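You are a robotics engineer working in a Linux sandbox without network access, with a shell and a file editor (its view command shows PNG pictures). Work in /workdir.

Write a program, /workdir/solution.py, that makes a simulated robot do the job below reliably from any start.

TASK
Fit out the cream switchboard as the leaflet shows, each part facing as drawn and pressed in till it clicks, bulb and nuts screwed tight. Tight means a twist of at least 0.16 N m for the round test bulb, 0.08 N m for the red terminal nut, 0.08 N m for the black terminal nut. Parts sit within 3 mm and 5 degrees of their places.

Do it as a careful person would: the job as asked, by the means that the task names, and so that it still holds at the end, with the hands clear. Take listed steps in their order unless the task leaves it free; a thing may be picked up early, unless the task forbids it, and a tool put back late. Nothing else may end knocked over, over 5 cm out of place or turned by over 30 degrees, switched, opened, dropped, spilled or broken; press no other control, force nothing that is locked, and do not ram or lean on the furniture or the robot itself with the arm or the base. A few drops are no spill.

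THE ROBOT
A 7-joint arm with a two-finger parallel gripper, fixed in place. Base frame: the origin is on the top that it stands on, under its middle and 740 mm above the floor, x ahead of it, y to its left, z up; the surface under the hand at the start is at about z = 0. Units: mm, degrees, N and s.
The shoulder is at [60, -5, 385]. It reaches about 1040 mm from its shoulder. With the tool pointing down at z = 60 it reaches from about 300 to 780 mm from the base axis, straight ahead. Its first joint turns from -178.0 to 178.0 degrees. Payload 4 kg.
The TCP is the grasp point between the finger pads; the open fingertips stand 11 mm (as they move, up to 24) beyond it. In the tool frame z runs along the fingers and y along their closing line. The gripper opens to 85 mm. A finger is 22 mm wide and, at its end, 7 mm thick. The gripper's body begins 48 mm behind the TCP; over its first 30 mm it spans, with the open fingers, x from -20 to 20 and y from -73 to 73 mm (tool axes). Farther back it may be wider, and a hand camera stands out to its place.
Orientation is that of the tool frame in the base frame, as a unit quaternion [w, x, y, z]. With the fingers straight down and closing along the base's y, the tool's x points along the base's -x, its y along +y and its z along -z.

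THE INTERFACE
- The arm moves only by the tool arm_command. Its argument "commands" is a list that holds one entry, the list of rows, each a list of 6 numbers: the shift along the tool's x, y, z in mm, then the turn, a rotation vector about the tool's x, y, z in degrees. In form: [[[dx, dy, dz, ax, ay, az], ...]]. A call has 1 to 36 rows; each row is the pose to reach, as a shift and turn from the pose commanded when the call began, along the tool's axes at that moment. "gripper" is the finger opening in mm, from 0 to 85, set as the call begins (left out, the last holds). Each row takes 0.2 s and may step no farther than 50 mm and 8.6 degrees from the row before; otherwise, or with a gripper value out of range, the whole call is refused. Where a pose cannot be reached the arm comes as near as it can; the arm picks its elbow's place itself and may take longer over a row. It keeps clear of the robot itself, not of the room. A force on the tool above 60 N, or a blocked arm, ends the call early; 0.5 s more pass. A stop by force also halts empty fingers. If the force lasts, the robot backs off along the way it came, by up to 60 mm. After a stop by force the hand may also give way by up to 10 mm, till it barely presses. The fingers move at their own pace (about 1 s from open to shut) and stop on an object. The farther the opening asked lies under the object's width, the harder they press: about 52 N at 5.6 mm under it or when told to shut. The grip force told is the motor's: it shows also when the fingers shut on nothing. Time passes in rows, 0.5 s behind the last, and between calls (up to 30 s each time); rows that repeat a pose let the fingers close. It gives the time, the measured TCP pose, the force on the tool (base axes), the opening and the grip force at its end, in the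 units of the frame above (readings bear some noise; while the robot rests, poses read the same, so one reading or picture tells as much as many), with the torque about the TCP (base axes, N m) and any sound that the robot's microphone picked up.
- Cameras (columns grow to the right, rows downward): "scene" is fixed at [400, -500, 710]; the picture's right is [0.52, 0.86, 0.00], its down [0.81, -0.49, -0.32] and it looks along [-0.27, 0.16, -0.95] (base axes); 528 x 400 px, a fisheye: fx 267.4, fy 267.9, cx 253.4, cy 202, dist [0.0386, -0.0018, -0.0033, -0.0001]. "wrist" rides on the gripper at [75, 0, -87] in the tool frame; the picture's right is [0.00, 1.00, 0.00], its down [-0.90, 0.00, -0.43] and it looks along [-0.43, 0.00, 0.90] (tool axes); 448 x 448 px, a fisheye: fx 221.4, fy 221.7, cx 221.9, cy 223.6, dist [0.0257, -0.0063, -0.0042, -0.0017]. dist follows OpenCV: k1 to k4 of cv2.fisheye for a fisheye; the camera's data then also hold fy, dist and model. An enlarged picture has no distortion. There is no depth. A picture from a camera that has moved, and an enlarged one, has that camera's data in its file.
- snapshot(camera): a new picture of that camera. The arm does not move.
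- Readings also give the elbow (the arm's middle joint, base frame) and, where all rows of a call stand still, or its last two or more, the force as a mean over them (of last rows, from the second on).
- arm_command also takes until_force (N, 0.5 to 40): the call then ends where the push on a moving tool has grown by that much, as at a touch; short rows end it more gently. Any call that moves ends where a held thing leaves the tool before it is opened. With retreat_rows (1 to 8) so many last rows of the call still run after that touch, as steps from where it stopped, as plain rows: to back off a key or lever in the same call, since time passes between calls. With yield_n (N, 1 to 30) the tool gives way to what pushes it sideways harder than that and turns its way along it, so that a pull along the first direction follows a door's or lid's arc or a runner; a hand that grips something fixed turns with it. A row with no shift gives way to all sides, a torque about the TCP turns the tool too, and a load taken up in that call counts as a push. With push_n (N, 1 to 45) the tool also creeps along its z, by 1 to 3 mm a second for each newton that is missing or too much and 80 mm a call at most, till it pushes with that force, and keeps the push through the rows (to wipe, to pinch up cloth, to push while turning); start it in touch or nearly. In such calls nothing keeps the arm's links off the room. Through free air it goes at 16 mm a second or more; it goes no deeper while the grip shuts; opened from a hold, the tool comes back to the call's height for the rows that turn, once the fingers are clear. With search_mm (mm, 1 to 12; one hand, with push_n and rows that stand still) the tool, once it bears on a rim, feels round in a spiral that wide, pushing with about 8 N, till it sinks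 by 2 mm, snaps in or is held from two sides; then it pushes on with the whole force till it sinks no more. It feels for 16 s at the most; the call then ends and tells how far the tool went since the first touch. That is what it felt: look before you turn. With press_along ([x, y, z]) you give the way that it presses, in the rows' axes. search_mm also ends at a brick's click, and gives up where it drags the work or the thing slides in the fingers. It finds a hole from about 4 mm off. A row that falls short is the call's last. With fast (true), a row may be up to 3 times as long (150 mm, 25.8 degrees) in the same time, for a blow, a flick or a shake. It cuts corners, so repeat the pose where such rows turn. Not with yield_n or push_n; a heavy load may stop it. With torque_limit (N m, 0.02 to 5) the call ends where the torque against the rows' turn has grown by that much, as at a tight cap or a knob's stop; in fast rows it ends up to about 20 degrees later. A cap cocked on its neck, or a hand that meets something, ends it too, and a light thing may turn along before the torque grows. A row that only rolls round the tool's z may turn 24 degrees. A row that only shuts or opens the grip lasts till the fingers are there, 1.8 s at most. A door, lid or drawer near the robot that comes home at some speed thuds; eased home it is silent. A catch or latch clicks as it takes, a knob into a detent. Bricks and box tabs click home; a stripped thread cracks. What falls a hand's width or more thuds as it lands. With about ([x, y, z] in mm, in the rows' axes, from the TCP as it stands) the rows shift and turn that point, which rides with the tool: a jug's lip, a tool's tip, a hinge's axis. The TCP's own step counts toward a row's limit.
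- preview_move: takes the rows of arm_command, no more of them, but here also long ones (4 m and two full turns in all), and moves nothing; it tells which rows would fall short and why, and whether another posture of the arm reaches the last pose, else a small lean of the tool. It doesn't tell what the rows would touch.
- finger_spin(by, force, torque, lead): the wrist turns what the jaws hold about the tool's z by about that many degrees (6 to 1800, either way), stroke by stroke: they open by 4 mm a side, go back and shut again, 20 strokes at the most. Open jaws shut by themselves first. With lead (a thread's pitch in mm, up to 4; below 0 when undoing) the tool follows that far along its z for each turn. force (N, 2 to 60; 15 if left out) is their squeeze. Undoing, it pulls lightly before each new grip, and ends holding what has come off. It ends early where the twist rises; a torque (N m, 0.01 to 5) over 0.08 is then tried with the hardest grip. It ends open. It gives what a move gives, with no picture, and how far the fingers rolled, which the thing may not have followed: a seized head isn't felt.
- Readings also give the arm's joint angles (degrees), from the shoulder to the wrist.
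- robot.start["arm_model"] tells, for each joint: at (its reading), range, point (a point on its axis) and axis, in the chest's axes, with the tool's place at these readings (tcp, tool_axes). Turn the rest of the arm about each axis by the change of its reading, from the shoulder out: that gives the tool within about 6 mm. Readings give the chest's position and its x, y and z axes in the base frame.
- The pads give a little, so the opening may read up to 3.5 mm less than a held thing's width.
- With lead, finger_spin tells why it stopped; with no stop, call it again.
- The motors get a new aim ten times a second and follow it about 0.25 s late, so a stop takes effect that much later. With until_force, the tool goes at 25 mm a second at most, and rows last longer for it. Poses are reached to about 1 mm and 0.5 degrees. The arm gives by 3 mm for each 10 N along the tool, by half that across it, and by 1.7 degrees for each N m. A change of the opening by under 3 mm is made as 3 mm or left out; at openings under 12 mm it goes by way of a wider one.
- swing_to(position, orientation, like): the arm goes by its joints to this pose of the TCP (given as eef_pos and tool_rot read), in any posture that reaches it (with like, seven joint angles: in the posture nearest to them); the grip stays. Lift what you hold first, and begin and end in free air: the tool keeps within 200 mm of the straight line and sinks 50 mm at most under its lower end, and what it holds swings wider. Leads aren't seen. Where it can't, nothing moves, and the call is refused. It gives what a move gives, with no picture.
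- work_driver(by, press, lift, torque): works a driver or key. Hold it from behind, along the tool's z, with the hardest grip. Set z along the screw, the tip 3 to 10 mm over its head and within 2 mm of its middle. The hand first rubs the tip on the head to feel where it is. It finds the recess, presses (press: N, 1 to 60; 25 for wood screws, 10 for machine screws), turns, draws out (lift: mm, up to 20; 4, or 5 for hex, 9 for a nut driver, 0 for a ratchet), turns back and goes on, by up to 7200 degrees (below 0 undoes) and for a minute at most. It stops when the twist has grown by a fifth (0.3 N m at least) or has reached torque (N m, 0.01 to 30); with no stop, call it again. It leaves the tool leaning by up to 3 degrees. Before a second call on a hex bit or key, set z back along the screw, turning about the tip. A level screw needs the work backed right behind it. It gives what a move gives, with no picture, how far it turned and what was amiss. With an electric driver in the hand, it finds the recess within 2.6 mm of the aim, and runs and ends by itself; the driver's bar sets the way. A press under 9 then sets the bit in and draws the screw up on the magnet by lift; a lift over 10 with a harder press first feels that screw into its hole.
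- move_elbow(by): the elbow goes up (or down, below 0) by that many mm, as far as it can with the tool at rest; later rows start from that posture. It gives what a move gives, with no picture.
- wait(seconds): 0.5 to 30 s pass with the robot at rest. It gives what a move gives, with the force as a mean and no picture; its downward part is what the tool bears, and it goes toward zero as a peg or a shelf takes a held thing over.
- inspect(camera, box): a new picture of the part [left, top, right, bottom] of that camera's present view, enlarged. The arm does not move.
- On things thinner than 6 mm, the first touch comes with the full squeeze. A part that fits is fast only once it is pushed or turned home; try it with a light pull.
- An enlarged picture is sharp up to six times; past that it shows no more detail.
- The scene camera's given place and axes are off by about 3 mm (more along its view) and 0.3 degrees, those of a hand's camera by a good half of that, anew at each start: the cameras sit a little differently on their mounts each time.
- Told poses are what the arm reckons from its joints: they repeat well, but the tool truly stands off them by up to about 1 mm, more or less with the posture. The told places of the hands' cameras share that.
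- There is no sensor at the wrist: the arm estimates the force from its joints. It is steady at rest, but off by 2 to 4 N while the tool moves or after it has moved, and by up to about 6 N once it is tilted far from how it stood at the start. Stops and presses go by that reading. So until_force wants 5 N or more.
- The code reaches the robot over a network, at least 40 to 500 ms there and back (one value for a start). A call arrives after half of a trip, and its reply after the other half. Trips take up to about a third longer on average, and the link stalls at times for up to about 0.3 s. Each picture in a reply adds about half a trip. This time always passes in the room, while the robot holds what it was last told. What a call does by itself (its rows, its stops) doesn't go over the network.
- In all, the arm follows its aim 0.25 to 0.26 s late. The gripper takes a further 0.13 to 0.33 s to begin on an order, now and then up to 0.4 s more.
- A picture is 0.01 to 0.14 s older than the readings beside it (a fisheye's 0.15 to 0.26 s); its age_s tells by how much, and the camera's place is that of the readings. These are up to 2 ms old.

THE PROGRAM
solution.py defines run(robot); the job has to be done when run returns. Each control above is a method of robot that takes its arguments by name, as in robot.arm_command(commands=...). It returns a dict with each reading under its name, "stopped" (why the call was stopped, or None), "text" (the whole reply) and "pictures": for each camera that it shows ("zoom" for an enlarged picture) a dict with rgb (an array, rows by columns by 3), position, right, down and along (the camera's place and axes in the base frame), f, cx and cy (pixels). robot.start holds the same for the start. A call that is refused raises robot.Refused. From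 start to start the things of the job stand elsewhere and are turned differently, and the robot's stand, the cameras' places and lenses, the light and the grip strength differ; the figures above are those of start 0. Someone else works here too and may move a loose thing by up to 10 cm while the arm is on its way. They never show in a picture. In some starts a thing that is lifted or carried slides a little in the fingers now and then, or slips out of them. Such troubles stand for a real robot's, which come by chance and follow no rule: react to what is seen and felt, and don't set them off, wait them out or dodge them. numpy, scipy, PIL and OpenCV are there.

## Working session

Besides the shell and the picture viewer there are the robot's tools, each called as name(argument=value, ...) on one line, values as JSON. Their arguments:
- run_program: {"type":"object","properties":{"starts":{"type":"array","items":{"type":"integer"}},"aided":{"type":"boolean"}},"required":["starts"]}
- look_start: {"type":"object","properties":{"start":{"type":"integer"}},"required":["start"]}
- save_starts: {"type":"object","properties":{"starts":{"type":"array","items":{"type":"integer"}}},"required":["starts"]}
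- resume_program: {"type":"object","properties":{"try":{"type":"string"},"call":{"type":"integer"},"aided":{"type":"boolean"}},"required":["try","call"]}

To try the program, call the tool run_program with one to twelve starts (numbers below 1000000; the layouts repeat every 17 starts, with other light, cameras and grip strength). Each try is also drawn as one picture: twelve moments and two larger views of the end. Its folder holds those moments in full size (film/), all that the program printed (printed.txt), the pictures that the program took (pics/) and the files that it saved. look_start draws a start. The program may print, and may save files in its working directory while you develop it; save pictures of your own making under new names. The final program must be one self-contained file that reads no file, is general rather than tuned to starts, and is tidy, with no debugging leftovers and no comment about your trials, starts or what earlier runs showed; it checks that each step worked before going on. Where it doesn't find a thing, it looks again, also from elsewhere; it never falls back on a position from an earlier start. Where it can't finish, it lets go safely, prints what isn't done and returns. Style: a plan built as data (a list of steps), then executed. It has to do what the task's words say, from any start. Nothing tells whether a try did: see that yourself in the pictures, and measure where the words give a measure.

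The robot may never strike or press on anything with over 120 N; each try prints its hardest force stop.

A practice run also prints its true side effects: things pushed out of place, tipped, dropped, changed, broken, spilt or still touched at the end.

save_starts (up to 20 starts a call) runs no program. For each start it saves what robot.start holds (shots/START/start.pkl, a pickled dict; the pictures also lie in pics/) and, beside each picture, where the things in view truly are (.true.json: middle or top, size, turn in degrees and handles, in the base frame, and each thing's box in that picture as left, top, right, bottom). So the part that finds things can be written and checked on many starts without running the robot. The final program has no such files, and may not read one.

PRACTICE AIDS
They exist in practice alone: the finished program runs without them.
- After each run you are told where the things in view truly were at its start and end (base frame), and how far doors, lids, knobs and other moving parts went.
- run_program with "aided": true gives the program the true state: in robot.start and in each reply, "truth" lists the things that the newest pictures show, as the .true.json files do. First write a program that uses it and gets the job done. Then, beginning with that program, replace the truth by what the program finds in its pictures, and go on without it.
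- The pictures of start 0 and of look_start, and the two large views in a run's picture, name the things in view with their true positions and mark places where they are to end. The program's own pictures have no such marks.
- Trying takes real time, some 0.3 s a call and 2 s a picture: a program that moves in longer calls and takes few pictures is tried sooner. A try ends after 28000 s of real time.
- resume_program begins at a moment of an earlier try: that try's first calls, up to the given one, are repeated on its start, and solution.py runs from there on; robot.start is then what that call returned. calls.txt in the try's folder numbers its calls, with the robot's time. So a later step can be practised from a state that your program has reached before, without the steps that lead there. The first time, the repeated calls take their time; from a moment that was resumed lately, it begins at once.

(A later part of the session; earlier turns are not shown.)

```bash
cd /workdir && cat src/d_plan.py
```

```text
# ---------------------------------------------------------------------------------------------------------------------
# Kinematics and planning
# ---------------------------------------------------------------------------------------------------------------------

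SHOULDER = np.array([60.0, 0.0, 385.0])
UPPER_ARM, FOREARM, WRIST_TO_TCP = 420.8, 314.4, 309.5
JOINT_LOW = np.array([-175, -126, -175, 2, -175, -117, -175.0])
JOINT_HIGH = np.array([112, 126, 175, 145, 175, 117, 175.0])  # The first joint keeps the arm this side of the post.
UPRIGHT_ARM = np.array([0, 0, 0, 100, 0, 80, 0.0])
SWIVELS = np.array([0, -15, 15, -30, 30.0])
STEEPEST_TILT = 68.0
HOVER = 60.0
LOW_LEVELS = (0, 135, 175, 230)
ALL_LEVELS = LOW_LEVELS + (330, 480)
OVERHANG = Thing(ROBOT[:1], np.eye(4))


def about(axis, radians):
    """Turns about the y (1) or z (2) axis, for an array of angles."""
    i, j = (axis + 1) % 3, (axis + 2) % 3
    turns = np.zeros(np.shape(radians) + (3, 3))
    turns[..., axis, axis] = 1
    turns[..., i, i] = turns[..., j, j] = np.cos(radians)
    turns[..., j, i], turns[..., i, j] = np.sin(radians), -np.sin(radians)
    return turns


def forward(joints):
    """Elbow, wrist and tool pose for a set of joint angles, or for a stack of them."""
    q = np.radians(np.moveaxis(joints, -1, 0))
    upper = about(2, q[0]) @ about(1, q[1])
    fore = upper @ about(2, -q[2]) @ about(1, q[3])
    hand = fore @ about(2, -q[4]) @ about(1, q[5]) @ about(2, np.pi - q[6])
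    elbow = SHOULDER + UPPER_ARM * upper[..., 2]
    wrist = elbow + FOREARM * fore[..., 2]
    tool = np.zeros(hand.shape[:-2] + (4, 4)) + np.eye(4)
    tool[..., :3, :3], tool[..., :3, 3] = hand, wrist + WRIST_TO_TCP * hand[..., 2]
    return elbow, wrist, tool


def postures(tools):
    """Joint angles for each tool pose: one set for each swivel of the elbow and each side of the wrist."""
    reach = (tools[:, :3, 3] - WRIST_TO_TCP * tools[:, :3, 2] - SHOULDER)[:, None]
    distance = np.linalg.norm(reach, axis=-1, keepdims=True)
    along = (distance ** 2 + UPPER_ARM ** 2 - FOREARM ** 2) / (2 * distance)
    side = unit(np.cross(Z, reach))
    swivel = np.radians(SWIVELS)[:, None]
    outward = np.cos(swivel) * np.cross(unit(reach), side) + np.sin(swivel) * side
    elbow = along * unit(reach) + np.sqrt(np.maximum(UPPER_ARM ** 2 - along ** 2, 0)) * outward
    q1, q2 = np.arctan2(elbow[..., 1], elbow[..., 0]), np.arccos(np.clip(elbow[..., 2] / UPPER_ARM, -1, 1))
    back = np.sum(elbow[..., :2] * reach[..., :2], -1) < 0
    q1, q2 = q1 - np.pi * np.sign(q1) * back, np.where(back, -q2, q2)
    upper = about(2, q1) @ about(1, q2)
    fore = np.einsum("...ji,...j->...i", upper, reach - elbow)
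    q3 = -np.arctan2(fore[..., 1], fore[..., 0])
    bend = (distance[..., 0] ** 2 - UPPER_ARM ** 2 - FOREARM ** 2) / (2 * UPPER_ARM * FOREARM)
    q4 = np.arccos(np.clip(bend, -1, 1)) + 0 * q1
    hand = np.swapaxes(upper @ about(2, -q3) @ about(1, q4), -1, -2) @ tools[:, None, :3, :3]
    q5, q6 = -np.arctan2(hand[..., 1, 2], hand[..., 0, 2]), np.arccos(np.clip(hand[..., 2, 2], -1, 1))
    q7 = -np.arctan2(-hand[..., 2, 1], hand[..., 2, 0])
    sides = [np.stack([q1, q2, q3, q4, q5 + flip, q6 * np.cos(flip), q7 + flip], -1) for flip in (0, np.pi)]
    return (np.degrees(np.concatenate(sides, 1)) + 180) % 360 - 180


def strain(joints):
    """A cost for each posture of `postures`; it grows near limits and singular postures and is infinite beyond."""
    margin = np.minimum(joints - JOINT_LOW, JOINT_HIGH - joints)
    wanted = np.array([20, 15, 20, 6, 30, 12, 30])
    cost = 3 * np.sum(np.maximum(1 - margin / wanted, 0) ** 2, -1) + np.abs(np.tile(SWIVELS, 2)) / 25
    cost += 0.5 * np.maximum(1 - np.abs(joints[..., 5]) / 15, 0) + 2 * np.maximum(1 - joints[..., 3] / 45, 0)
    return np.where(np.all(margin > wanted / 4, -1) & (joints[..., 3] > 15), cost, np.inf)


def ease(tools, rise=HOVER):
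    """For each tool pose and side of the wrist: the cost of working there and up to `rise` above, and the posture above."""
    levels = np.array([postures(shift(z=z) @ tools) for z in (0, rise / 2, rise)])
    jump = np.abs(np.diff(levels, axis=0)).max((0, -1))
    cost = (strain(levels).max(0) + np.where(jump < 45, jump / 45, np.inf)).reshape(len(tools), 2, len(SWIVELS))
    best = cost.argmin(2) + (0, len(SWIVELS))
    return cost.min(2), levels[-1, np.arange(len(tools))[:, None], best]


def skin(solid, pitch):
    """Points on the surface of a solid, about `pitch` apart."""
    points = [solid.points]
    for corners in solid.points[ConvexHull(solid.points).simplices]:
        steps = int(np.linalg.norm(corners - np.roll(corners, 1, 0), axis=1).max() / pitch) + 1
        weights = [(i, j, steps - i - j) for i in range(steps + 1) for j in range(steps + 1 - i)]
        points.append(np.array(weights) @ corners / steps)
    points = np.concatenate(points)
    return points[np.unique(np.floor(points / pitch * 1.3), axis=0, return_index=True)[1]]


def balls(points, radius):
    return np.column_stack([points, np.full(len(points), radius)])


BODY_BALLS = np.concatenate([balls(skin(solid, 14), 4) for solid in PALM + CAMERA_MOUNT])


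@functools.lru_cache(None)
def hand_balls(gap):
    """The hand as small balls (x, y, z, radius); the radius holds the doubt about its shape."""
    return np.concatenate([BODY_BALLS] + [balls(skin(solid, 4), 0) if k % 5 < 2 else balls(skin(solid, 9), 2)
                                          for k, solid in enumerate(finger_solids(gap))])


def load_balls(gap, held):
    """The hand with what it holds, if anything."""
    return np.concatenate([hand_balls(round(gap))] + ([balls(held.corners, 3)] if held else []))


def placed_balls(pose, cloud):
    return np.column_stack([apply(pose, cloud[:, :3]), cloud[:, 3]])


def arm_balls(joints):
    elbow, wrist, _ = forward(joints)
    return balls(np.concatenate([np.linspace(SHOULDER, elbow, 10)[5:], np.linspace(elbow, wrist, 8)]), 52)


def clearance(cloud, things, enough=30.0):
    """The least distance between the balls and the things, counted up to `enough` and not far below zero."""
    least = enough
    points, radii = np.ascontiguousarray(cloud[:, :3].T), cloud[:, 3]
    lowest, highest = (points - radii).min(1), (points + radii).max(1)
    for thing in things:
        low, high = thing.bounds()
        if least < -20 or max(*(low - highest), *(lowest - high)) > least:
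            continue
        near = cloud[np.maximum(low[:, None] - points, points - high[:, None]).max(0) < radii + least]
        if len(near):
            local = apply(inverse(thing.pose), near[:, :3]).T
            for solid in thing.bulk():
                outside = (solid.planes[:, :3] @ local + solid.planes[:, 3:]).max(0)
                least = min(least, (outside - near[:, 3]).min() - thing.doubt)
    return least


def distances(points, things):
    """For each point, about how far it is from the nearest of the things."""
    return np.min([(apply(inverse(thing.pose), points) @ solid.planes[:, :3].T + solid.planes[:, 3]).max(1) - thing.doubt
                   for thing in things for solid in thing.bulk()], 0)


@dataclass
class Hold:
    """A way to hold a part: the tool's pose in the part's frame, and the part's width between the pads."""
    tool: np.ndarray
    width: float
    cost: float
    slack: float = 9.0

    @property
    def opening(self):
        return min(round(self.width + self.slack), 85)

    @property
    def release(self):
        return self.opening - 2


UPRIGHT_HOLDS = [(0, 0, 9)]
SQUARE_HOLDS = [(lean, 0, 9) for lean in range(0, 360, 6)]
DIAGONAL_HOLDS = [(lean, 0, 9) for lean in range(45, 360, 90)]
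TIGHT_HOLDS = [(lean, 0, 5) for lean in range(0, 360, 6)]
SKEW_HOLDS = [(lean, skew, 7) for lean in range(0, 360, 12) for skew in (-26, -18, -10, 10, 18, 26)]


def holds(kind, sources, goals, floors, styles):
    """The firm holds in which the hand stays over both floors with the part at a source and at a goal.

    Each style is a lean about the closing line, a skew of that line against the faces, and the slack of the open fingers.
    """
    ends = [(np.unique(poses[:, 2].round(3), axis=0), floor) for poses, floor in zip((sources, goals), floors)]
    found = []
    for grip, (lean, skew, slack) in itertools.product(kind.grips, styles):
        patch = apply(inverse(turn(Y, 180 + lean)), np.insert(grip.patch, 1, 0, axis=1))[:, [0, 2]]
        middle = patch.mean(0)
        axes = grip.axes @ turn(Y, 180 + lean) @ moved(np.eye(4), np.array([0, 0, 0, skew, 0, 0]), middle[1] * Z)
        if any((rows[:, :3] @ axes[:3, 2]).min() > -np.cos(np.radians(STEEPEST_TILT)) for rows, _ in ends):
            continue
        short = grip.width / 2 * abs(np.sin(np.radians(skew)))
        aside = 0 if styles is UPRIGHT_HOLDS else 9
        tips = lattice((middle[0] - aside, patch[:, 1].min()), (middle[0] + aside, patch[:, 1].max() + 9), 1.0)
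        inside = np.minimum(11 - np.abs(patch[:, 0] - tips[:, :1]), tips[:, 1:] - short - patch[:, 1])
        cover = np.clip(inside - 0.5, 0, 1.5) / 1.5
        area = np.maximum(cover.sum(1), 1e-6)
        off_centre = np.linalg.norm(cover @ patch / area[:, None] - middle, axis=1)
        cost = 1.2 * np.sqrt(min(len(patch), 170) / area) + off_centre / 6 + np.abs(tips[:, 0] - middle[0]) / 12
        cost += np.maximum(3 - inside.max(1), 0)
        for rows, floor in ends:
            steepest = rows[(rows[:, :3] @ axes[:3, 2]).argmin()] @ axes
            room = (tips @ steepest[[0, 2]] + steepest[3] - floor
                    - 11 * abs(steepest[0]) - (grip.width / 2 + 12) * abs(steepest[1]))
            cost += np.where(room > 1.2, 0.4 * np.maximum(3 - room, 0), np.inf)
        offsets = tips - tips[cost.argmin()]
        choices = [offsets[:, 1] < np.inf, offsets[:, 1] < -2.5]
        if styles is TIGHT_HOLDS:
            choices += [offsets[:, 1] < -6, offsets[:, 0] < -4, offsets[:, 0] > 4]
        for k in {np.where(choice, cost, np.inf).argmin() for choice in choices if (cost[choice] < 6).any()}:
            tool = axes @ shift(tips[k, 0], 0, tips[k, 1] - finger_tip(grip.width))
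            found += [Hold(tool @ turn(Z, spin), grip.width + abs(skew) / 10, cost[k] + abs(skew) / 10 + grip.cost, slack)
                      for spin in (0, 180)]
    return found


@dataclass
class Stand:
    """A pose of the tool at work, the pose of the part there, and the arm's posture when it hovers a `way` off."""
    tool: np.ndarray
    part: np.ndarray
    joints: np.ndarray
    cost: float
    way: tuple = (0, 0, HOVER)

    def off(self, share):
        """The shift by this share of the way."""
        return shift(*np.multiply(share, self.way))

    def slanted(self):
        """The same stand, reached along the fingers."""
        way = -self.tool[:3, 2] * HOVER / max(-self.tool[2, 2], 0.6)
        options = postures((shift(*way) @ self.tool)[None])[0]
        cost = strain(options) + np.abs(options - self.joints).max(1) / 20
        return Stand(self.tool, self.part, options[cost.argmin()], self.cost + cost.min(), tuple(way))


def crowding(stand, opening, things, kind):
    """A cost for how near the hand and the arm come to things, and a part of this kind to the overhang, on the stand's way."""
    cloud = hand_balls(opening)
    room = min(clearance(placed_balls(stand.tool, cloud), things, 10), clearance(arm_balls(stand.joints), things, 10))
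    for share in (0.5, 0.25, 0.75, 1):
        if room > 0.7:
            room = clearance(placed_balls(stand.off(share) @ stand.tool, cloud), things, room)
        if room > 0.7 and kind:
            room = clearance(balls(apply(stand.off(share) @ stand.part, kind.corners), 3), [OVERHANG], room)
    return 6 / room - 0.6 if room > 0.7 else np.inf


def stands(options, poses, shunned=()):
    """For each hold, the ways to stand at one of the part's poses, not yet checked for room.

    Tool poses near the shunned ones cost more.
    """
    tools = poses[None] @ np.array([hold.tool for hold in options])[:, None]
    tilt = np.degrees(np.arccos(np.clip(-tools[..., 2, 2], -1, 1)))
    level = tilt < STEEPEST_TILT + 0.5
    cost, joints = np.full(tilt.shape + (2,), np.inf), np.zeros(tilt.shape + (2, 7))
    cost[level], joints[level] = ease(tools[level])
    cost += (tilt[..., None] / 60) ** 2
    for tool in shunned:
        cost += 2.0 * np.all(np.abs(tools - tool) < (0.3, 0.3, 0.3, 15), (-1, -2))[..., None]
    return [[Stand(tools[h, k], poses[k], joints[h, k, side], cost[h, k, side]) for k, side in np.argwhere(np.isfinite(cost[h]))]
            for h in range(len(options))]


def roomiest(candidates, near, opening, things, limit=14.0, kind=None):
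    """The best of the stands once their room and their way from a posture count, if it costs less than the limit."""
    best = None
    ways = [np.abs(stand.joints - near).max() / 150 for stand in candidates]
    for cost, stand in sorted(((stand.cost + way, stand) for stand, way in zip(candidates, ways)), key=lambda pair: pair[0]):
        if cost >= limit:
            break
        cost += crowding(stand, opening, things, kind)
        if cost < limit:
            best, limit = replace(stand, cost=cost), cost
    return best


def best_stand(options, poses, near, opening, things, shunned=(), limit=14.0):
    """The best stand in any of the holds, with the part at any of the poses."""
    choices = [replace(stand, cost=stand.cost + hold.cost)
               for hold, found in zip(options, stands(options, poses, shunned)) for stand in found]
    return roomiest(choices, near, opening, things, limit)


def promising(kind, lying, standing, things):
    """Those of a part's lying poses from which it is easiest to bring it to one of the standing poses."""
    options = holds(kind, lying[0] @ kind.spins, standing, (0, 0), DIAGONAL_HOLDS)
    puts = [best_stand([hold], standing, UPRIGHT_ARM, hold.release, things) for hold in options]
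    options = [replace(hold, cost=put.cost) for hold, put in zip(options, puts) if put]
    costs = [12.0]
    for pose in lying if options else []:
        stand = best_stand(options, pose @ kind.spins, UPRIGHT_ARM, options[0].opening, things, limit=min(costs) + 1)
        costs.append(stand.cost if stand else np.inf)
    return lying[np.flatnonzero(np.array(costs[1:]) < min(costs) + 1)]


@dataclass
class Carry:
    hold: Hold
    pick: Stand
    put: Stand


def plan_carry(kind, pose, goals, floors, things, styles, shunned, limit=15.0):
    """The best way to take a part from its pose to one of the goals in one hold."""
    sources = pose @ kind.spins
    options = holds(kind, sources, goals, floors, styles)
    if not options:
        return None
    trials = [(hold, picks, puts, min(pick.cost for pick in picks), min(put.cost for put in puts))
              for hold, picks, puts in zip(options, stands(options, sources, shunned), stands(options, goals, shunned))
              if picks and puts]
    best, dead_ends = None, 0
    for hold, picks, puts, least_pick, least_put in sorted(trials, key=lambda trial: trial[0].cost + sum(trial[3:])):
        if hold.cost + least_pick + least_put >= limit - 0.5 or dead_ends > 12:
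            break
        near = min(puts, key=lambda put: put.cost).joints if len(goals) <= ROUND else UPRIGHT_ARM
        if np.linalg.norm(pose[:2, 3] - OVERHANG.middle[:2]) < 280:
            picks += [pick.slanted() for pick in picks]
        pick = roomiest(picks, near, hold.opening, things, limit - hold.cost - least_put, kind)
        put = pick and roomiest(puts, pick.joints, hold.release, things, limit - hold.cost - pick.cost)
        if put:
            cloud = load_balls(hold.width, Thing(kind.solids, inverse(hold.tool), kind=kind))
            if next(routes(pick.joints, put.joints, cloud, things, LOW_LEVELS), None):
                best, limit = Carry(hold, pick, put), hold.cost + pick.cost + put.cost
            else:
                dead_ends += 1
    return best


def bend_to(joints, places):
    """The postures changed, mostly in shoulder and elbow, so that the TCP comes as near to the places as it can."""
    freedom = np.array([1, 1, 0.05, 1, 0.05, 0.05, 0])
    for _ in range(8):
        tips = forward(joints[:, None] + np.eye(8, 7, -1))[2][..., :3, 3]
        slopes = tips[:, 1:] - tips[:, :1]
        pull = np.linalg.solve(slopes.transpose(0, 2, 1) * freedom @ slopes + 0.2 * np.eye(3), (places - tips[:, 0])[..., None])
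        joints = np.clip(joints + np.clip(freedom * (slopes @ pull)[..., 0], -20, 20), JOINT_LOW + 2, JOINT_HIGH - 2)
    return joints


def arc(start, end, level, draw, stretch):
    """Postures from one to another on which the TCP rounds the shoulder, not lower than the level.

    Midway the arc is drawn by a share toward an easy radius and away from the post, and the wrist is stretched by a share.
    """
    x, y, z = (forward(np.array([start, end]))[2][:, :3, 3] - SHOULDER * (1, 1, 0)).T
    count = np.abs((end - start) / (22, 22, 30, 25, 40, 35, 120)).max() + 2 * max(draw, stretch)
    shares = np.linspace(0, 1, int(np.ceil(max(count, 0.1))) + 1)
    bump = np.sqrt(np.sin(np.pi * shares).clip(0))
    radius, bearing, height = (np.interp(shares, (0, 1), ends) for ends in (np.hypot(x, y), np.arctan2(y, x), z))
    radius += draw * bump * (340 - radius)
    bearing -= draw * bump * np.maximum(bearing - np.radians(40), 0)
    joints = start + shares[:, None] * (end - start)
    joints[:, 5] *= 1 - stretch * bump
    places = np.column_stack([radius * np.cos(bearing), radius * np.sin(bearing), np.maximum(height, level)])
    joints = bend_to(joints, places + SHOULDER * (1, 1, 0))
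    return [start, *joints[int(z[0] > level - 10):len(joints) - int(z[1] > level - 10)], end]


def detour(start, end, level, share, swerve):
    """Postures by way of a place in the open, at which the wrist (with no level, the arm) has done a share of its change."""
    via = start + share * (end - start)
    via[0] = min((start[0] + end[0]) / 2, 45) + swerve
    if level:
        via = bend_to(via[None], SHOULDER * (1, 1, 0) + apply(turn(Z, via[0]), [[400, 0, level]]))[0]
    return arc(start, via, 0, 0, 0) + arc(via, end, 0, 0, 0)[1:]


def routes(start, end, cloud, things, levels):
    """Chains of postures to swing through, lowest first; near its two ends a chain may be as close to things as it is there."""
    def room(joints, margin):
        tool = forward(joints)[2]
        return tool[:3, 3], clearance(np.concatenate([placed_balls(tool, cloud), arm_balls(joints)]), things, margin)

    def fits(joints, margin):
        place, there = room(joints, margin)
        return there >= min(margin, *(at_end - 1 + np.linalg.norm(place - spot) / 8 for spot, at_end in ends))

    def between(a, b):
        return np.linspace(a, b, int(np.abs(a - b).max() / 2.5) + 3)[1:-1]

    ends = [room(joints, 30) for joints in (start, end)]
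    lowest = min(spot[2] for spot, _ in ends)
    shapes = itertools.product([level for level in levels if not 0 < level < lowest + 10], (0, 0.5, 1), (0, 0.6, 1))
    shapes = sorted(shapes, key=lambda shape: shape[0] / 100 + 0.6 * shape[1] + 0.8 * shape[2])
    shapes = [*((arc, *shape) for shape in shapes), *itertools.product([detour], levels[2:], (0.5, 0, 1), (0, -35)),
              *itertools.product([detour], [0], (0, 1), (25, 0))]
    for margin, (way, *shape) in itertools.product((18, 8), shapes):
        chain = way(start, end, *shape)
        if all(fits(joints, margin) for joints in chain[1:-1]):
            path = np.concatenate([between(a, b) for a, b in zip(chain, chain[1:])])
            if all(fits(joints, margin) for offset in (2, 0, 3, 1) for joints in path[offset::4]):
                yield chain[1:]
```

```bash
cd /workdir && cat src/e_arm.py src/f_bench.py
```

```text
# ---------------------------------------------------------------------------------------------------------------------
# The arm and its camera
# ---------------------------------------------------------------------------------------------------------------------

class Setback(Exception):
    """A step did not go as planned; the job looks again at the given spots and tries anew."""

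    def __init__(self, message, *spots):
        super().__init__(message)
        self.spots = list(spots)


class Impasse(Setback):
    """A setback that trying anew is not likely to mend."""


def tool_pose(reading):
    pose = shift(*reading["eef_pos"])
    pose[:3, :3] = Rotation.from_quat(np.roll(reading["tool_rot"], -1)).as_matrix()
    return pose


def camera_pose(picture):
    pose = frame(picture["right"], picture["down"], picture["along"], picture["position"])
    pose[:3, :3] = Rotation.from_matrix(pose[:3, :3]).as_matrix()
    return pose


class Arm:
    def __init__(self, robot):
        self.robot, self.sounds = robot, []
        self.note(robot.start)
        self.lens = robot.start["pictures"].get("wrist") or robot.snapshot(camera="wrist")["pictures"]["wrist"]
        self.mount = inverse(self.pose) @ camera_pose(self.lens)
        self.mount_error = np.eye(4)

    def note(self, reply):
        self.reply, self.pose = reply, tool_pose(reply)
        self.joints, self.gap = np.array(reply["joint angles"], float), reply["finger_gap"]
        self.force = np.array(reply.get("mean force", reply["wrist_force"]), float)
        if reply.get("heard"):
            self.sounds.append(str(reply["heard"]))
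        return reply["stopped"]

    def call(self, control, **arguments):
        try:
            return getattr(self.robot, control)(**arguments)
        except self.robot.Refused as refusal:
            raise Setback(f"{control} was refused ({refusal})") from None

    def send(self, rows, **options):
        return self.note(self.call("arm_command", commands=[np.asarray(rows, float).tolist()], **options))

    def stay(self, rows=1, **options):
        return self.send(np.zeros((rows, 6)), **options)

    def rest(self):
        self.note(self.call("wait", seconds=0.5))

    def grip(self, opening):
        self.stay(gripper=float(np.clip(opening, 0, 85)))

    def glide(self, target, step=25.0, **options):
        """Moves the tool straight to the target; tells why it stopped short, if it did."""
        change = inverse(self.pose) @ target
        twist = np.concatenate([change[:3, 3], rotvec(change)])
        count = int(np.clip(np.ceil(max(np.linalg.norm(twist[:3]) / step, np.linalg.norm(twist[3:]) / 5)), 1, 35))
        return self.send(np.minimum(np.arange(1, count + 2) / count, 1)[:, None] * twist, **options)

    def miss(self, target):
        change = inverse(self.pose) @ target
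        return max(np.linalg.norm(change[:3, 3]), np.linalg.norm(rotvec(change)))

    def reach(self, target, within=2.0, **options):
        """Glides to the target, and again while it is off by more than `within` mm or degrees."""
        for _ in range(5):
            if self.glide(target, **options) and self.miss(target) > 2:
                raise Setback(f"the arm was stopped ({self.reply['stopped']})")
            if self.miss(target) < within:
                return
        if self.miss(target) > 2:
            raise Setback("the arm fell short")

    def feel(self, target, force=8.0):
        """Moves slowly toward the target till it is there or a touch has stopped it twice; gives the way that is left."""
        left = np.inf
        for _ in range(6):
            stopped = self.glide(target, 4.0, until_force=force)
            before, left = left, np.linalg.norm(target[:3, 3] - self.pose[:3, 3])
            if left < 1.2 or before - left < 1.0 or (not stopped and left < 2.0):
                break
        return left

    def swing(self, joints):
        """Swings to a posture near by, in halves if that is refused; tells whether it got there."""
        tool = forward(joints)[2]
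        quaternion = np.roll(Rotation.from_matrix(tool[:3, :3]).as_quat(), 1)
        try:
            reply = self.call("swing_to", position=tool[:3, 3].tolist(), orientation=quaternion.tolist(), like=joints.tolist())
        except Setback:
            return np.abs(joints - self.joints).max() > 20 and self.swing((self.joints + joints) / 2) and self.swing(joints)
        if self.note(reply):
            raise Setback(f"a swing was stopped ({reply['stopped']})")
        return True

    def look(self, points):
        """An enlarged picture of the hand camera that takes in these points; None if they are out of its view."""
        local = apply(inverse(self.pose @ self.mount), points)
        off_axis = np.arctan2(np.linalg.norm(local[:, :2], axis=1), local[:, 2])
        bent = off_axis * np.polyval([*self.lens["dist"][::-1], 1], off_axis ** 2)
        pixels = unit(local[:, :2]) * bent[:, None] * (self.lens["f"], self.lens["fy"]) + (self.lens["cx"], self.lens["cy"])
        box = np.clip(np.concatenate([pixels.min(0), pixels.max(0)]), 30, 417).round().astype(int)
        if off_axis.min() > 1 or min(box[2:] - box[:2]) < 16:
            return None
        picture = self.call("inspect", camera="wrist", box=box.tolist())["pictures"]["zoom"]
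        return View(picture, camera_pose(picture) @ self.mount_error)


# ---------------------------------------------------------------------------------------------------------------------
# Knowing the work place
# ---------------------------------------------------------------------------------------------------------------------

STATIONS = [(x, y) for x, ys in ((360, (-160, 200)), (-20, (200, -160)), (-400, (200, -160))) for y in ys]
SURVEY_HEIGHT = 560.0
SURVEY_HALF = 220.0
SPOT_PITCH = 10.0


def square(plane, half):
    return apply(plane, np.insert(lattice((-half, -half), (half, half), half), 2, 0, axis=1))


def around(thing, margin=10):
    """Points that frame a thing in a picture."""
    return thing.middle + (thing.corners - thing.middle) * (1 + margin / thing.kind.radius)


def table_cells(spot, half):
    cells = lattice(spot[:2] - half, spot[:2] + half, SPOT_PITCH / 2)
    return set(map(tuple, np.round(cells / SPOT_PITCH).astype(int).tolist()))


def disc(diameter):
    return cv2.getStructuringElement(cv2.MORPH_ELLIPSE, (diameter, diameter))


class Bench:
    """What stands where, the looks that find it out, and the arm's ways between it all."""

    def __init__(self, arm):
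        self.arm = arm
        self.room = [Thing(TABLE, np.eye(4)), Thing(ROBOT, np.eye(4))]
        self.board = self.rack = None
        self.fitted, self.loose, self.clutter = {}, [], []
        self.held = self.sought = None
        self.bare = set()

    def known(self, but=None):
        things = (*self.room, self.board, self.rack, *self.fitted.values(), *self.loose)
        return [thing for thing in things if thing and thing is not but]

    def obstacles(self, but=None):
        return self.known(but) + self.clutter

    def in_hand(self):
        return replace(self.held, pose=self.arm.pose @ self.held.pose)

    def floor_under(self, part):
        """The height of the table, the rack or the board, whichever is under the part."""
        for support, top in ((self.rack, RACK_TOP), (self.board, BOARD_TOP)):
            if np.all(np.abs(apply(inverse(support.pose), part.middle)[:2]) < support.solids[0].high[:2]):
                return top
        return 0.0

    def travel(self, joints):
        """Swings to a posture by a free route; by another if that is refused, and from higher up if there is none."""
        arm, refusals = self.arm, 0
        for _ in range(5):
            found = routes(arm.joints, joints, load_balls(arm.gap, self.held), self.obstacles(), ALL_LEVELS)
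            route = list(itertools.islice(found, 1 + 3 * refusals))
            if not route:
                arm.feel(shift(z=np.clip(250 - arm.pose[2, 3], 0, 40)) @ arm.pose)
            elif all(arm.swing(posture) for posture in route[-1]):
                return
            refusals += bool(route)
        raise Setback("there is no free way for the arm")

    def sight(self, points, but=None):
        """A view of the points, and the things other than `but` that may show in it."""
        view = self.arm.look(points)
        if view is None:
            raise Setback("the camera cannot see the place")
        others = self.known(but) + [Thing(finger_solids(self.arm.gap) + PALM, self.arm.pose)]
        return view, others + ([self.in_hand()] if self.held and but is not self.held else [])

    def look_down(self, spot, height, spins=(0, 90, 180, 270)):
        """Brings the hand camera to this height, as nearly over the spot as is easy, and aims it there."""
        way = spot[:2] - SHOULDER[:2]
        bearing = np.degrees(np.arctan2(way[1], way[0]))
        tools, costs = [], []
        for swerve, radius, spin in itertools.product(range(-45, 46, 15), range(240, 601, 60), spins):
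            eye = SHOULDER * (1, 1, 0) + apply(turn(Z, bearing + swerve), radius * X) + height * Z
            along = unit(spot - eye)
            across = unit(np.cross(along, apply(turn(Z, bearing + swerve + spin), X)))
            tools.append(frame(np.cross(across, along), across, along, eye) @ turn(Y, 5) @ shift(*-self.arm.mount[:3, 3]))
            costs.append((angle(along, -Z) / 14) ** 2)
        effort, joints = ease(np.array(tools), 0)
        options = [Stand(tools[k], None, joints[k, side], effort[k, side] + costs[k]) for k, side in np.argwhere(np.isfinite(effort))]
        stand = roomiest(options, self.arm.joints, 85, [replace(thing, doubt=thing.doubt + 25) for thing in self.obstacles()], 20)
        if not stand:
            raise Setback("there is no place to look from")
        self.travel(stand.joints)
        self.arm.rest()

    def locate(self, kind, spots, reach, known=None):
        """Finds a large thing near one of the spots, wherever it was known to be; looks on till a match is sure."""
        matches = []
        for spot in spots:
            try:
                self.look_down(spot, SURVEY_HEIGHT)
                view, others = self.sight(square(shift(*spot), reach + 0.6 * kind.radius), known)
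                patch = Patch(view, others, shift(*spot), reach + 1.6 * kind.radius + 40, 6.0)
                thing = best_match(patch, search(patch, [kind], reach, 4)).thing
                view, others = self.sight(around(thing, 50), known)
            except Setback:
                continue
            thing = refine(thing, [(view, others)], ON_TOP, reaches=(20, 14, 10, 7, 5, 3))
            patch = Patch(view, others, shift(*thing.middle[:2]), 1.6 * kind.radius + 20, kind.radius / 70, [thing])
            match = best_match(patch, [thing, replace(thing, pose=thing.pose @ turn(Z, 180))])
            if min(match.shown, match.edges, match.paint) > 0.45:
                matches.append(match)
                if match.edges > 0.7:
                    break
        if not matches:
            raise Setback(f"the {kind.name} is not to be seen")
        return max(matches, key=attrgetter("edges")).thing

    def calibrate(self):
        """Finds the board's exact pose, and how the camera truly sits on the hand, from views all round the board."""
        spot, sights = self.board.middle, []
        for height, spin in ((SURVEY_HEIGHT, 0), (340, 0), (230, 0), (230, 90), (340, 90), (SURVEY_HEIGHT, 180), (340, 180), (340, 270)):
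            try:
                self.look_down(spot, height, [spin])
                sights.append(self.sight(self.board.corners, self.board))
            except Setback:
                continue
        told = [view.pose for view, _ in sights]
        doubts, twists = np.array([10, 10, 0.3, 0.03, 0.03, 3, 1.5, 1.5, 2, 0.25, 0.25, 0.25]), np.zeros(12)
        start = self.board.pose
        for reach in (6, 4, 2.5, 1.5, 1.5):
            twists += solve([edge_equations(self.board, *sight, reach, spot) for sight in sights], doubts, -twists)
            self.board.pose = moved(start, twists[:6], spot)
            self.arm.mount_error = shift(*twists[6:9]) @ turn(twists[9:])
            for (view, _), pose in zip(sights, told):
                view.pose = pose @ self.arm.mount_error

    def explore(self):
        """Finds the board, the leaflet, the rack and the loose things."""
        self.clutter = [Thing([block("unseen", 4000, 4000, 0, 300)], np.eye(4))]
        self.arm.glide(shift(z=max(420 - self.arm.pose[2, 3], 0)) @ self.arm.pose, gripper=85)
        self.board = self.locate(BOARD, [apply(turn(Z, bearing), 340 * X) for bearing in (10, -30, 50, -70, 90)], 190)
        self.room.append(Thing(WALLS, self.board.pose))
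        self.find_leaflet(9.0)
        self.clutter = [Thing([block("unseen", 4000, 4000, 0, 80)], np.eye(4))]
        self.calibrate()
        self.find_leaflet(3.0)
        self.find_rack()
        self.clutter = []
        self.survey_all()

    def find_leaflet(self, doubt):
        spots = apply(self.board.pose, [[0, 200, 0], [-200, 200, 0], [200, 200, 0]])
        self.room[3:] = [Thing(LEAFLET_STAND, self.locate(LEAFLET, spots, 130, *self.room[3:]).pose, doubt)]

    def find_rack(self):
        spots = [self.rack.middle * (1, 1, 0)] if self.rack else []
        spots += list(apply(self.board.pose, [[x, y, 0] for y in (100, -130) for x in (-330, 330)]))
        self.rack = self.locate(RACK, spots, 130, self.rack)

    def survey_all(self, offset=(0, 0), until=lambda: False):
        for x, y in STATIONS:
            if not until():
                self.survey(apply(self.board.pose, [x + offset[0], y + offset[1], 0]))

    def survey(self, spot, on_board=False):
        """Looks down on the table round the spot, and notes anew all that lies there."""
        plane = shift(*spot[:2], BOARD_TOP) @ turn(Z, heading(self.board.pose))
        self.arm.grip(85)
        try:
            self.look_down(spot * (1, 1, 0), SURVEY_HEIGHT)
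        except Setback:
            return
        eye = (self.arm.pose @ self.arm.mount)[:3, 3]
        floor = shift(z=-BOARD_TOP) @ plane
        plane = shift(*(eye - floor[:3, 3]) * BOARD_TOP / eye[2]) @ floor
        half = SURVEY_HALF * (1 - BOARD_TOP / eye[2])
        blinds = [*self.room, self.board, Thing(finger_solids(85) + PALM, self.arm.pose)]
        for things in (self.loose, self.clutter):
            things[:] = [thing for thing in things if np.abs(apply(inverse(floor), thing.middle)[:2]).max() > SURVEY_HALF - 35
                         or trace(blinds, eye, (thing.middle - eye)[None])[0][0] < 1 or self.floor_under(thing) == RACK_TOP]
        patches = []
        for x, y in itertools.product((-0.5, 0.5), repeat=2):
            try:
                patches.append(Patch(*self.sight(square(plane @ shift(x * half, y * half), 0.55 * half)), plane, half, 2.0))
            except Setback:
                continue
        if patches:
            self.sort_out(patches, on_board)

    def sort_out(self, patches, on_board):
        """Takes a closer picture of all that stands out in the patches; what is no part is noted as clutter."""
        ground, cell, eye = patches[0].ground, patches[0].cell, patches[0].view.eye
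        seen = np.any([patch.open for patch in patches], 0) & (on_board | (ground[..., 2] < 1))
        odds = np.max([np.delete(patch.odds, [CHANNEL["table"]], 0).max(0) for patch in patches], 0)
        odd = ((cv2.GaussianBlur(np.maximum(odds, 0), (0, 0), 1.5) > 0.45) & seen).astype(np.uint8)
        spots = np.round(ground[..., :2] / SPOT_PITCH).astype(int)
        self.bare |= set(map(tuple, spots[seen & (ground[..., 2] < 1)].tolist()))
        self.bare -= set(map(tuple, spots[odd > 0].tolist()))
        odd[cv2.dilate(cv2.morphologyEx(odd, cv2.MORPH_OPEN, disc(45)), disc(9)) > 0] = 0
        fixtures = [*self.room[1:], self.board, self.rack]
        for _ in range(40):
            thickness = cv2.distanceTransform(np.pad(odd, 1), cv2.DIST_L2, 5)[1:-1, 1:-1] * cell
            peak = np.unravel_index(np.argmax((thickness >= 5) * (thickness + cv2.GaussianBlur(thickness, (0, 0), 2))), odd.shape)
            if thickness[peak] < 5:
                break
            spot = ground[peak] + (eye - ground[peak]) * (1, 1, 0) * 12 / eye[2]
            match = self.identify(spot)
            done = np.linalg.norm(ground - ground[peak], axis=-1) < thickness[peak] + (6 if match else 16)
            if match:
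                self.loose.append(replace(match.thing, doubt=max(match.thing.doubt, 2.0)))
                covered = np.isfinite(trace([match.thing], eye, patches[0].rays)[0]).reshape(odd.shape)
                done |= cv2.dilate(covered.astype(np.uint8), disc(7)) > 0
            elif thickness[peak] > 8 and spot[2] < 1 and clearance(balls([spot + 20 * Z], 0), fixtures) >= 30:
                rim = cv2.convexHull(ground[done & (odd > 0)][:, :2].astype(np.float32))[:, 0]
                height = np.clip(4 * thickness[peak], 20, 150)
                self.clutter.append(Thing([Solid("clutter", [[*xy, z] for xy in rim for z in (0, height)])], np.eye(4), 3.0))
            odd[done] = 0

    def identify(self, spot):
        """The part that lies at the spot, if there is one."""
        try:
            view, others = self.sight(square(shift(*spot) @ shift(z=12), 58))
        except Setback:
            return None
        match = recognise(view, others, spot, KINDS)
        if self.sought and not (match.good and match.edges > 0.75):
            askew = make_out(view, others, spot, self.sought)
            match = askew if askew.good and (not match.good or askew.edges > match.edges + 0.1) else match
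        twin = any(np.linalg.norm(thing.middle - match.thing.middle) < 14 for thing in (*self.loose, *self.fitted.values()))
        return match if match.good and not twin else None

    def free_spots(self, near, count, apart):
        """Roomy places of the bare table that are easy to work at, not far from a point and well apart from each other."""
        cells = np.array(sorted(self.bare))
        low = cells.min(0) - 1
        bare = np.zeros(cells.max(0) - low + 2, np.uint8)
        bare[tuple((cells - low).T)] = 1
        margin = cv2.distanceTransform(bare, cv2.DIST_L2, 5)[tuple((cells - low).T)] * SPOT_PITCH
        spots = np.insert(cells * SPOT_PITCH, 2, 0, axis=1)
        room, headroom = (distances(spots + z * Z, self.obstacles()[1:]) for z in (15, 180))
        cost = ((np.linalg.norm(spots[:, :2] - SHOULDER[:2], axis=1) - 420) / 130) ** 2 + 3 * (70 / np.minimum(margin, 110)) ** 2
        cost += np.linalg.norm(spots - self.board.pose[:3, 3], axis=1) / 300 + np.linalg.norm(spots - near, axis=1) / 200
        cost += np.maximum(150 - headroom, 0) / 40 + np.maximum(np.degrees(np.arctan2(spots[:, 1], spots[:, 0])) - 70, 0) / 12
        chosen = []
        for spot in spots[np.argsort(cost)][((margin > 35) & (room > 50))[np.argsort(cost)]]:
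            if len(chosen) < count and all(np.linalg.norm(spot - other) > apart for other in chosen):
                chosen.append(spot)
        return chosen

    def lift_off(self, part):
        """Notes that a loose part no longer lies where it did."""
        self.loose.remove(part)
        if self.floor_under(part) < 1:
            self.bare |= table_cells(part.middle, part.kind.radius + 8)
```

```bash
cd /workdir && cat src/g_job.py
```

```text
# ---------------------------------------------------------------------------------------------------------------------
# The job
# ---------------------------------------------------------------------------------------------------------------------

SQUEEZE = 8.0
MOST_MOVES = 16
MOST_MENDINGS = 3


def upright(part):
    return angle(part.pose[:3, 2], Z) < 20


class Fitter:
    """Carries out the steps of the plan."""

    def __init__(self, robot):
        self.arm = Arm(robot)
        self.bench = Bench(self.arm)
        self.hold, self.way_back = None, shift(z=HOVER)
        self.fast = set()
        self.aim, self.shunned = None, []

    def seat(self, step):
        return self.bench.board.pose @ shift(step.x, step.y, BOARD_TOP + step.z)

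    def fit(self, step):
        """Brings a part of the step's kind home, by as many moves as it takes; tells whether it is."""
        impasses = mendings = 0
        self.shunned, self.bench.sought = [], step.kind
        for _ in range(MOST_MOVES):
            self.aim = None
            try:
                if step not in self.bench.fitted:
                    self.move(step)
                elif self.is_home(step):
                    return True
                elif mendings == MOST_MENDINGS:
                    break
                else:
                    mendings += 1
                    (self.screw_anew if step.kind.pitch else self.press_with_fingertips)(step)
            except Exception as trouble:
                print(f"{step.kind.name}: {trouble}")
                impasses += isinstance(trouble, Impasse)
                self.shunned += [self.aim] if self.aim is not None else []
                self.recover(getattr(trouble, "spots", []))
                if impasses > 1:
                    break
        return False

    def move(self, step):
        """One move of a loose part: into the seat if it can be held for that, else to where it can, else of a neighbour."""
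        kind, seat = step.kind, self.seat(step)
        parts = self.find(kind)
        for styles, part in itertools.product([UPRIGHT_HOLDS] if kind.pitch else [SQUARE_HOLDS, TIGHT_HOLDS], filter(upright, parts)):
            carry = self.plan(part, seat @ kind.spins, seat[2, 3], styles)
            if carry:
                if self.pick(part, carry):
                    self.insert(step, carry.put)
                return
        if kind is BULB:
            self.bench.find_rack()
        neighbours = [other for other in self.bench.loose if 0 < np.linalg.norm(other.middle - parts[0].middle) < 100]
        for styles, part in [*itertools.product([SQUARE_HOLDS, TIGHT_HOLDS, SKEW_HOLDS], parts),
                             *itertools.product([SQUARE_HOLDS], neighbours)]:
            for goals, floor, support in self.halfway_places(part):
                carry = self.plan(part, goals, floor, styles)
                if carry:
                    if self.pick(part, carry):
                        self.set_down(carry.put, support)
                    return
        doubtful = [thing for thing in self.bench.clutter if np.linalg.norm(thing.middle - parts[0].middle) < 60]
        if not doubtful:
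            raise Impasse("the hand has no room to take it", parts[0].middle)
        self.bench.clutter = [thing for thing in self.bench.clutter if thing not in doubtful]

    def plan(self, part, goals, floor, styles):
        floors = self.bench.floor_under(part), floor
        return plan_carry(part.kind, part.pose, goals, floors, self.bench.obstacles(part), styles, self.shunned)

    def find(self, kind):
        """The loose parts of a kind, surest first, or those that lie on the board; looks for one if none is known."""
        bench = self.bench
        wanted = sum(step.kind is kind for step in STEPS if step not in bench.fitted)

        def parts():
            return sorted((part for part in bench.loose if part.kind is kind), key=lambda part: -part.merit)[:wanted]

        if not parts():
            bench.survey(bench.board.middle, on_board=True)
        for offset in ((0, 0), (150, 130), (-150, -130)):
            bench.survey_all(offset, until=parts)
        if not parts():
            raise Impasse("it is nowhere to be seen")
        return [part for part in parts() if bench.floor_under(part) == BOARD_TOP] or parts()

    def halfway_places(self, part):
        """Where to take a part that cannot go into its seat as it lies, best first: goals, their floor, their support."""
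        bench, kind = self.bench, part.kind
        if kind is BULB:
            yield bench.rack.pose @ BULB_POCKET @ kind.spins, RACK_TOP, bench.rack

        def poses(rest, spots):
            return np.array([shift(*spot) @ turn(Z, yaw) @ rest for spot in spots for yaw in range(0, 360, 30)])

        near = bench.free_spots(part.middle, 4, 70)
        if not near:
            return
        wide = bench.free_spots(part.middle, 6, 170)
        rests = sorted(kind.rests[2:], key=lambda rest: -rest[2, :3] @ part.pose[2, :3])[:3]
        standing, things = poses(kind.rests[0], wide), bench.obstacles(part)
        for goals in itertools.chain([] if kind is BULB else [poses(kind.rests[0], near), standing],
                                     (promising(kind, poses(rest, wide), standing, things) for rest in rests),
                                     (poses(rest, wide[1:]) for rest in rests)):
            if len(goals):
                yield goals, 0.0, None

    def pick(self, part, carry):
        """Takes the part up; gives False if a close look shows that the move has to be planned anew."""
        arm, bench, hold = self.arm, self.bench, carry.hold
        self.aim = carry.pick.tool
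        arm.grip(hold.opening)
        bench.travel(carry.pick.joints)
        arm.reach(carry.pick.off(1) @ carry.pick.tool)
        arm.rest()
        match = confirm(part, *bench.sight(around(part), part))
        if not match.good:
            raise self.lost(part, "it is not where it was seen")
        part.pose, part.doubt = match.thing.pose, 1.0
        source = min(part.pose @ part.kind.spins, key=lambda pose: np.linalg.norm(rotvec(inverse(pose) @ carry.pick.part)))
        change = np.linalg.norm(apply(source, part.kind.corners) - apply(carry.pick.part, part.kind.corners), axis=1).max()
        tool = source @ hold.tool
        if change > 8 or clearance(placed_balls(tool, hand_balls(hold.opening)), bench.obstacles(part)[1:], 5) < 0:
            return False
        arm.reach(carry.pick.off(0.75) @ tool, 1.0)
        self.way_back = carry.pick.off(1)
        if arm.feel(tool) > 2.5:
            raise self.lost(part, "the hand met something on its way down")
        arm.grip(hold.width - SQUEEZE)
        if abs(arm.gap - hold.width) > 3.5:
            arm.grip(max(hold.opening, arm.gap + 6))
            raise self.lost(part, "the fingers did not shut on it as they should")
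        bench.lift_off(part)
        gripped = inverse(arm.pose) @ tool
        bench.held, self.hold = replace(part, pose=shift(y=-gripped[1, 3]) @ gripped @ inverse(hold.tool)), hold
        self.rise()
        self.check_grip()
        return True

    def lost(self, part, message):
        self.bench.loose.remove(part)
        return Setback(message, part.middle)

    def rise(self):
        """Draws the hand back by the way that it came."""
        target, self.way_back = self.way_back @ self.arm.pose, shift(z=HOVER)
        if self.arm.glide(target, 12) and self.arm.miss(target) > 15:
            self.arm.feel(target)

    def check_grip(self):
        if abs(self.arm.gap - self.hold.width) > 3.5:
            raise Setback("it has slipped in the fingers")

    def measure_held(self):
        """Looks how the held part sits in the fingers."""
        arm, bench = self.arm, self.bench
        arm.rest()
        self.check_grip()
        part = bench.in_hand()
        view, others = bench.sight(around(part), bench.held)
        part, support = measure_in_hand(part, arm.pose, view, others[-1:])
        if support < 0.4:
            raise Setback("it does not sit in the fingers as it should")
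        bench.held = replace(part, pose=inverse(arm.pose) @ part.pose)

    def bring(self, stand, support, entry):
        """Brings the held part just over its goal on the support; gives the goal and the tool pose that puts it there."""
        arm, bench = self.arm, self.bench

        def target():
            if bench.held.kind.pitch and support is bench.board:
                lead = bench.held.kind.corners[:, 2].min() * Z
                plumb = goal @ self.hold.tool
                return shift(*apply(goal, lead) - apply(plumb @ bench.held.pose, lead)) @ plumb
            return goal @ inverse(bench.held.pose)

        self.aim = stand.tool
        bench.travel(stand.joints)
        arm.reach(shift(z=HOVER) @ stand.tool, 1.0)
        self.measure_held()
        goal = self.sight_goal(stand.part, support) if support else stand.part
        arm.reach(shift(z=HOVER - 10) @ target(), 1.0)
        if arm.feel(shift(z=entry + 6) @ target()) > 3:
            raise Setback("something is in the way to its place", goal[:3, 3])
        self.measure_held()
        arm.feel(shift(z=entry + 3) @ target())
        return goal, target()

    def sight_goal(self, goal, support):
        """The goal on the board or the rack, set right by a look at what is round it."""
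        bench = self.bench
        near = [part for part in bench.fitted.values() if support is bench.board and 1 < np.linalg.norm((part.pose - goal)[:, 3]) < 110]
        whole = Thing(support.solids + [solid.placed(inverse(support.pose) @ part.pose) for part in near for solid in part.solids],
                      support.pose)
        view, others = bench.sight(square(goal, 75), support)
        others = [thing for thing in others if thing not in near]
        doubts = (1.5, 1.5, 0.7, 0.02, 0.02, 0.1) if support is bench.board else (4, 4, 0.4, 0.02, 0.02, 2)
        seen = refine(whole, [(view, others)], doubts, reaches=(1.7 * doubts[0], 1.5, 1, 0.7))
        return seen.pose @ inverse(support.pose) @ goal

    def set_down(self, stand, support):
        """Stands the held part on the table or in the rack."""
        goal, target = self.bring(stand, support, 15 if support else 2)
        if self.arm.feel(shift(z=-2.5) @ target, 5) > 7:
            raise Setback("something is in the way where it was to stand", goal[:3, 3])
        self.check_grip()
        self.bench.loose.append(self.let_go(goal, 2.0))

    def let_go(self, pose, doubt):
        """Opens the fingers and lifts the hand off; gives the part, as left at that pose."""
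        part, self.bench.held = replace(self.bench.held, pose=pose, doubt=doubt), None
        self.arm.grip(max(self.hold.release, self.arm.gap))
        self.rise()
        return part

    def insert(self, step, stand):
        """Puts the held part into its seat and makes it fast."""
        arm, bench, kind = self.arm, self.bench, step.kind
        goal, target = self.bring(stand, bench.board, kind.entry)

        def entered():
            return arm.pose[2, 3] - target[2, 3] < kind.entry - 2.5

        arm.sounds.clear()
        arm.feel(shift(z=-2) @ target)
        if not entered():
            arm.stay(4, push_n=10, search_mm=4, press_along=self.downward())
        if not entered() and arm.feel(shift(z=10) @ arm.pose, 5) < 4:
            raise Setback("it does not enter its seat")
        self.check_grip()
        if kind.pitch:
            self.screw(step, target, kind.torque)
        else:
            self.press(step, (20, 34))
        bench.fitted[step] = self.let_go(self.seat(step) @ turn(Z, heading(inverse(self.seat(step)) @ stand.part)), 0.0)

    def downward(self):
        return (-self.arm.pose[2, :3]).tolist()

    def clicked(self):
        return any("snap" in sound or "click" in sound for sound in self.arm.sounds)

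    def press(self, step, forces):
        """Pushes down ever harder till the part clicks."""
        for force in forces:
            if not self.clicked():
                self.arm.stay(12, push_n=force, press_along=self.downward())
        if self.clicked():
            self.fast.add(step)

    def screw(self, step, home, torque):
        """Turns the part till it stands fast against the torque, or the hand has followed the thread below its home."""
        arm = self.arm
        for _ in range(9):
            stopped = arm.note(arm.call("finger_spin", by=720, lead=step.kind.pitch, torque=torque))
            tight = "rose to the torque" in (stopped or "")
            if tight and arm.reply["fingers rolled"] < 30:
                self.fast.add(step)
            if step in self.fast or (stopped and not tight) or arm.pose[2, 3] < home[2, 3] - 3.5:
                return

    def is_home(self, step):
        """Whether the part has clicked or is tight, and a look shows it down in its seat."""
        arm, bench, part = self.arm, self.bench, self.bench.fitted[step]
        if np.linalg.norm(arm.pose[:3, 3] - part.middle) > 2 * HOVER:
            bench.look_down(part.middle, 300)
        arm.rest()
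        home = replace(part, pose=self.sight_goal(part.pose, bench.board))
        height, support = measure_in_seat(home, *bench.sight(around(part), part))
        if support < 0.4:
            del bench.fitted[step]
            self.fast.discard(step)
            raise Setback("it is not in its seat", part.middle)
        if height > 3:
            self.fast.discard(step)
        part.doubt = 0.0 if step in self.fast else max(height, 0.0)
        return step in self.fast

    def go_over(self, step, options):
        """Brings the hand over the part in its seat in the best of these holds; gives the tool pose at the part."""
        part = self.bench.fitted[step]
        stand = best_stand(options, part.pose @ part.kind.spins, self.arm.joints, round(self.arm.gap),
                           self.bench.obstacles(part), self.shunned)
        if not stand:
            raise Setback("the hand has no room at its seat")
        self.shunned.append(stand.tool)
        self.bench.travel(stand.joints)
        self.arm.reach(shift(z=HOVER - 15) @ stand.tool, 1.0)
        return stand.tool

    def press_with_fingertips(self, step):
        """Presses a part that has not clicked with the hardest push that a push fit may need."""
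        kind, gap = step.kind, step.kind.press_gap
        top = 100 - cast(kind.solids, np.array([0, gap / 2 + 3, 100]), -Z[None])[0][0]
        options = [Hold(shift(z=top) @ turn(Z, spin) @ turn(Y, 180 + lean) @ shift(10 * np.sign(lean), 0, -finger_tip(gap)), gap, abs(lean) / 20)
                   for spin in (0, 180) for lean in range(-42, 43, 6)]
        self.arm.grip(gap)
        tool = self.go_over(step, options)
        self.arm.sounds.clear()
        self.arm.feel(shift(z=-2) @ tool)
        self.press(step, (30, 45, 45))
        if not self.clicked():
            self.arm.glide(shift(z=-2.5) @ self.arm.pose, 0.5)
        self.fast.add(step)
        self.rise()

    def screw_anew(self, step):
        """Takes a new hold of a part on its thread, and asks for less twist in case the pads slipped."""
        part, kind = self.bench.fitted[step], step.kind
        seat = part.pose[None]
        options = holds(kind, seat, seat, [seat[0, 2, 3]] * 2, UPRIGHT_HOLDS)
        self.arm.grip(options[0].opening)
        tool = self.go_over(step, options)
        if self.arm.feel(shift(z=part.doubt) @ tool) > 2.5:
            raise Setback("the hand met something on its way down")
        self.screw(step, tool, 0.7 * kind.torque)
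        self.rise()

    def put_aside(self):
        """Lays what the hand still holds on a free place."""
        arm, bench = self.arm, self.bench
        hold = replace(self.hold, tool=inverse(bench.held.pose))
        for goals, _, _ in self.halfway_places(bench.in_hand()):
            stand = roomiest(stands([hold], goals)[0], arm.joints, hold.release, bench.obstacles())
            if stand:
                bench.travel(stand.joints)
                arm.reach(shift(z=HOVER) @ stand.tool)
                arm.feel(stand.tool, 5)
                return bench.loose.append(self.let_go(stand.part, 4.0))
        raise Setback("there is no place to put it down")

    def recover(self, spots):
        """After a setback: lifts the hand, puts down what it still holds, and looks where things have got to."""
        arm, bench = self.arm, self.bench
        for spot in spots:
            bench.bare -= table_cells(spot, 40)
        for _ in range(3):
            try:
                self.rise()
                if bench.held and arm.gap < self.hold.width - SQUEEZE + 1.5:
                    spots.append(bench.in_hand().middle)
                    bench.held = None
                if bench.held:
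                    self.put_aside()
                break
            except Setback as setback:
                print(f"Putting a part down: {setback}")
        if bench.held:
            arm.feel(shift(z=-arm.pose[2, 3]) @ arm.pose, 5)
            spots.append(self.let_go(bench.in_hand().pose, 0).middle)
        for spot in spots:
            bench.survey(spot, on_board=True)


def run(robot):
    fitter, done = Fitter(robot), []
    try:
        fitter.bench.explore()
        for stage in PLAN:
            for step in stage + stage:
                beneath = [other for other in STEPS if (other.x, other.y) == (step.x, step.y) and other.z < step.z]
                if step not in done and all(other in done for other in beneath) and fitter.fit(step):
                    done.append(step)
        fitter.rise()
    except Setback as setback:
        print(f"Stopped: {setback}")
    undone = [step.kind.name for step in STEPS if step not in done]
    print("Not done: " + ", ".join(undone) if undone else "The switchboard is fitted out.")
```

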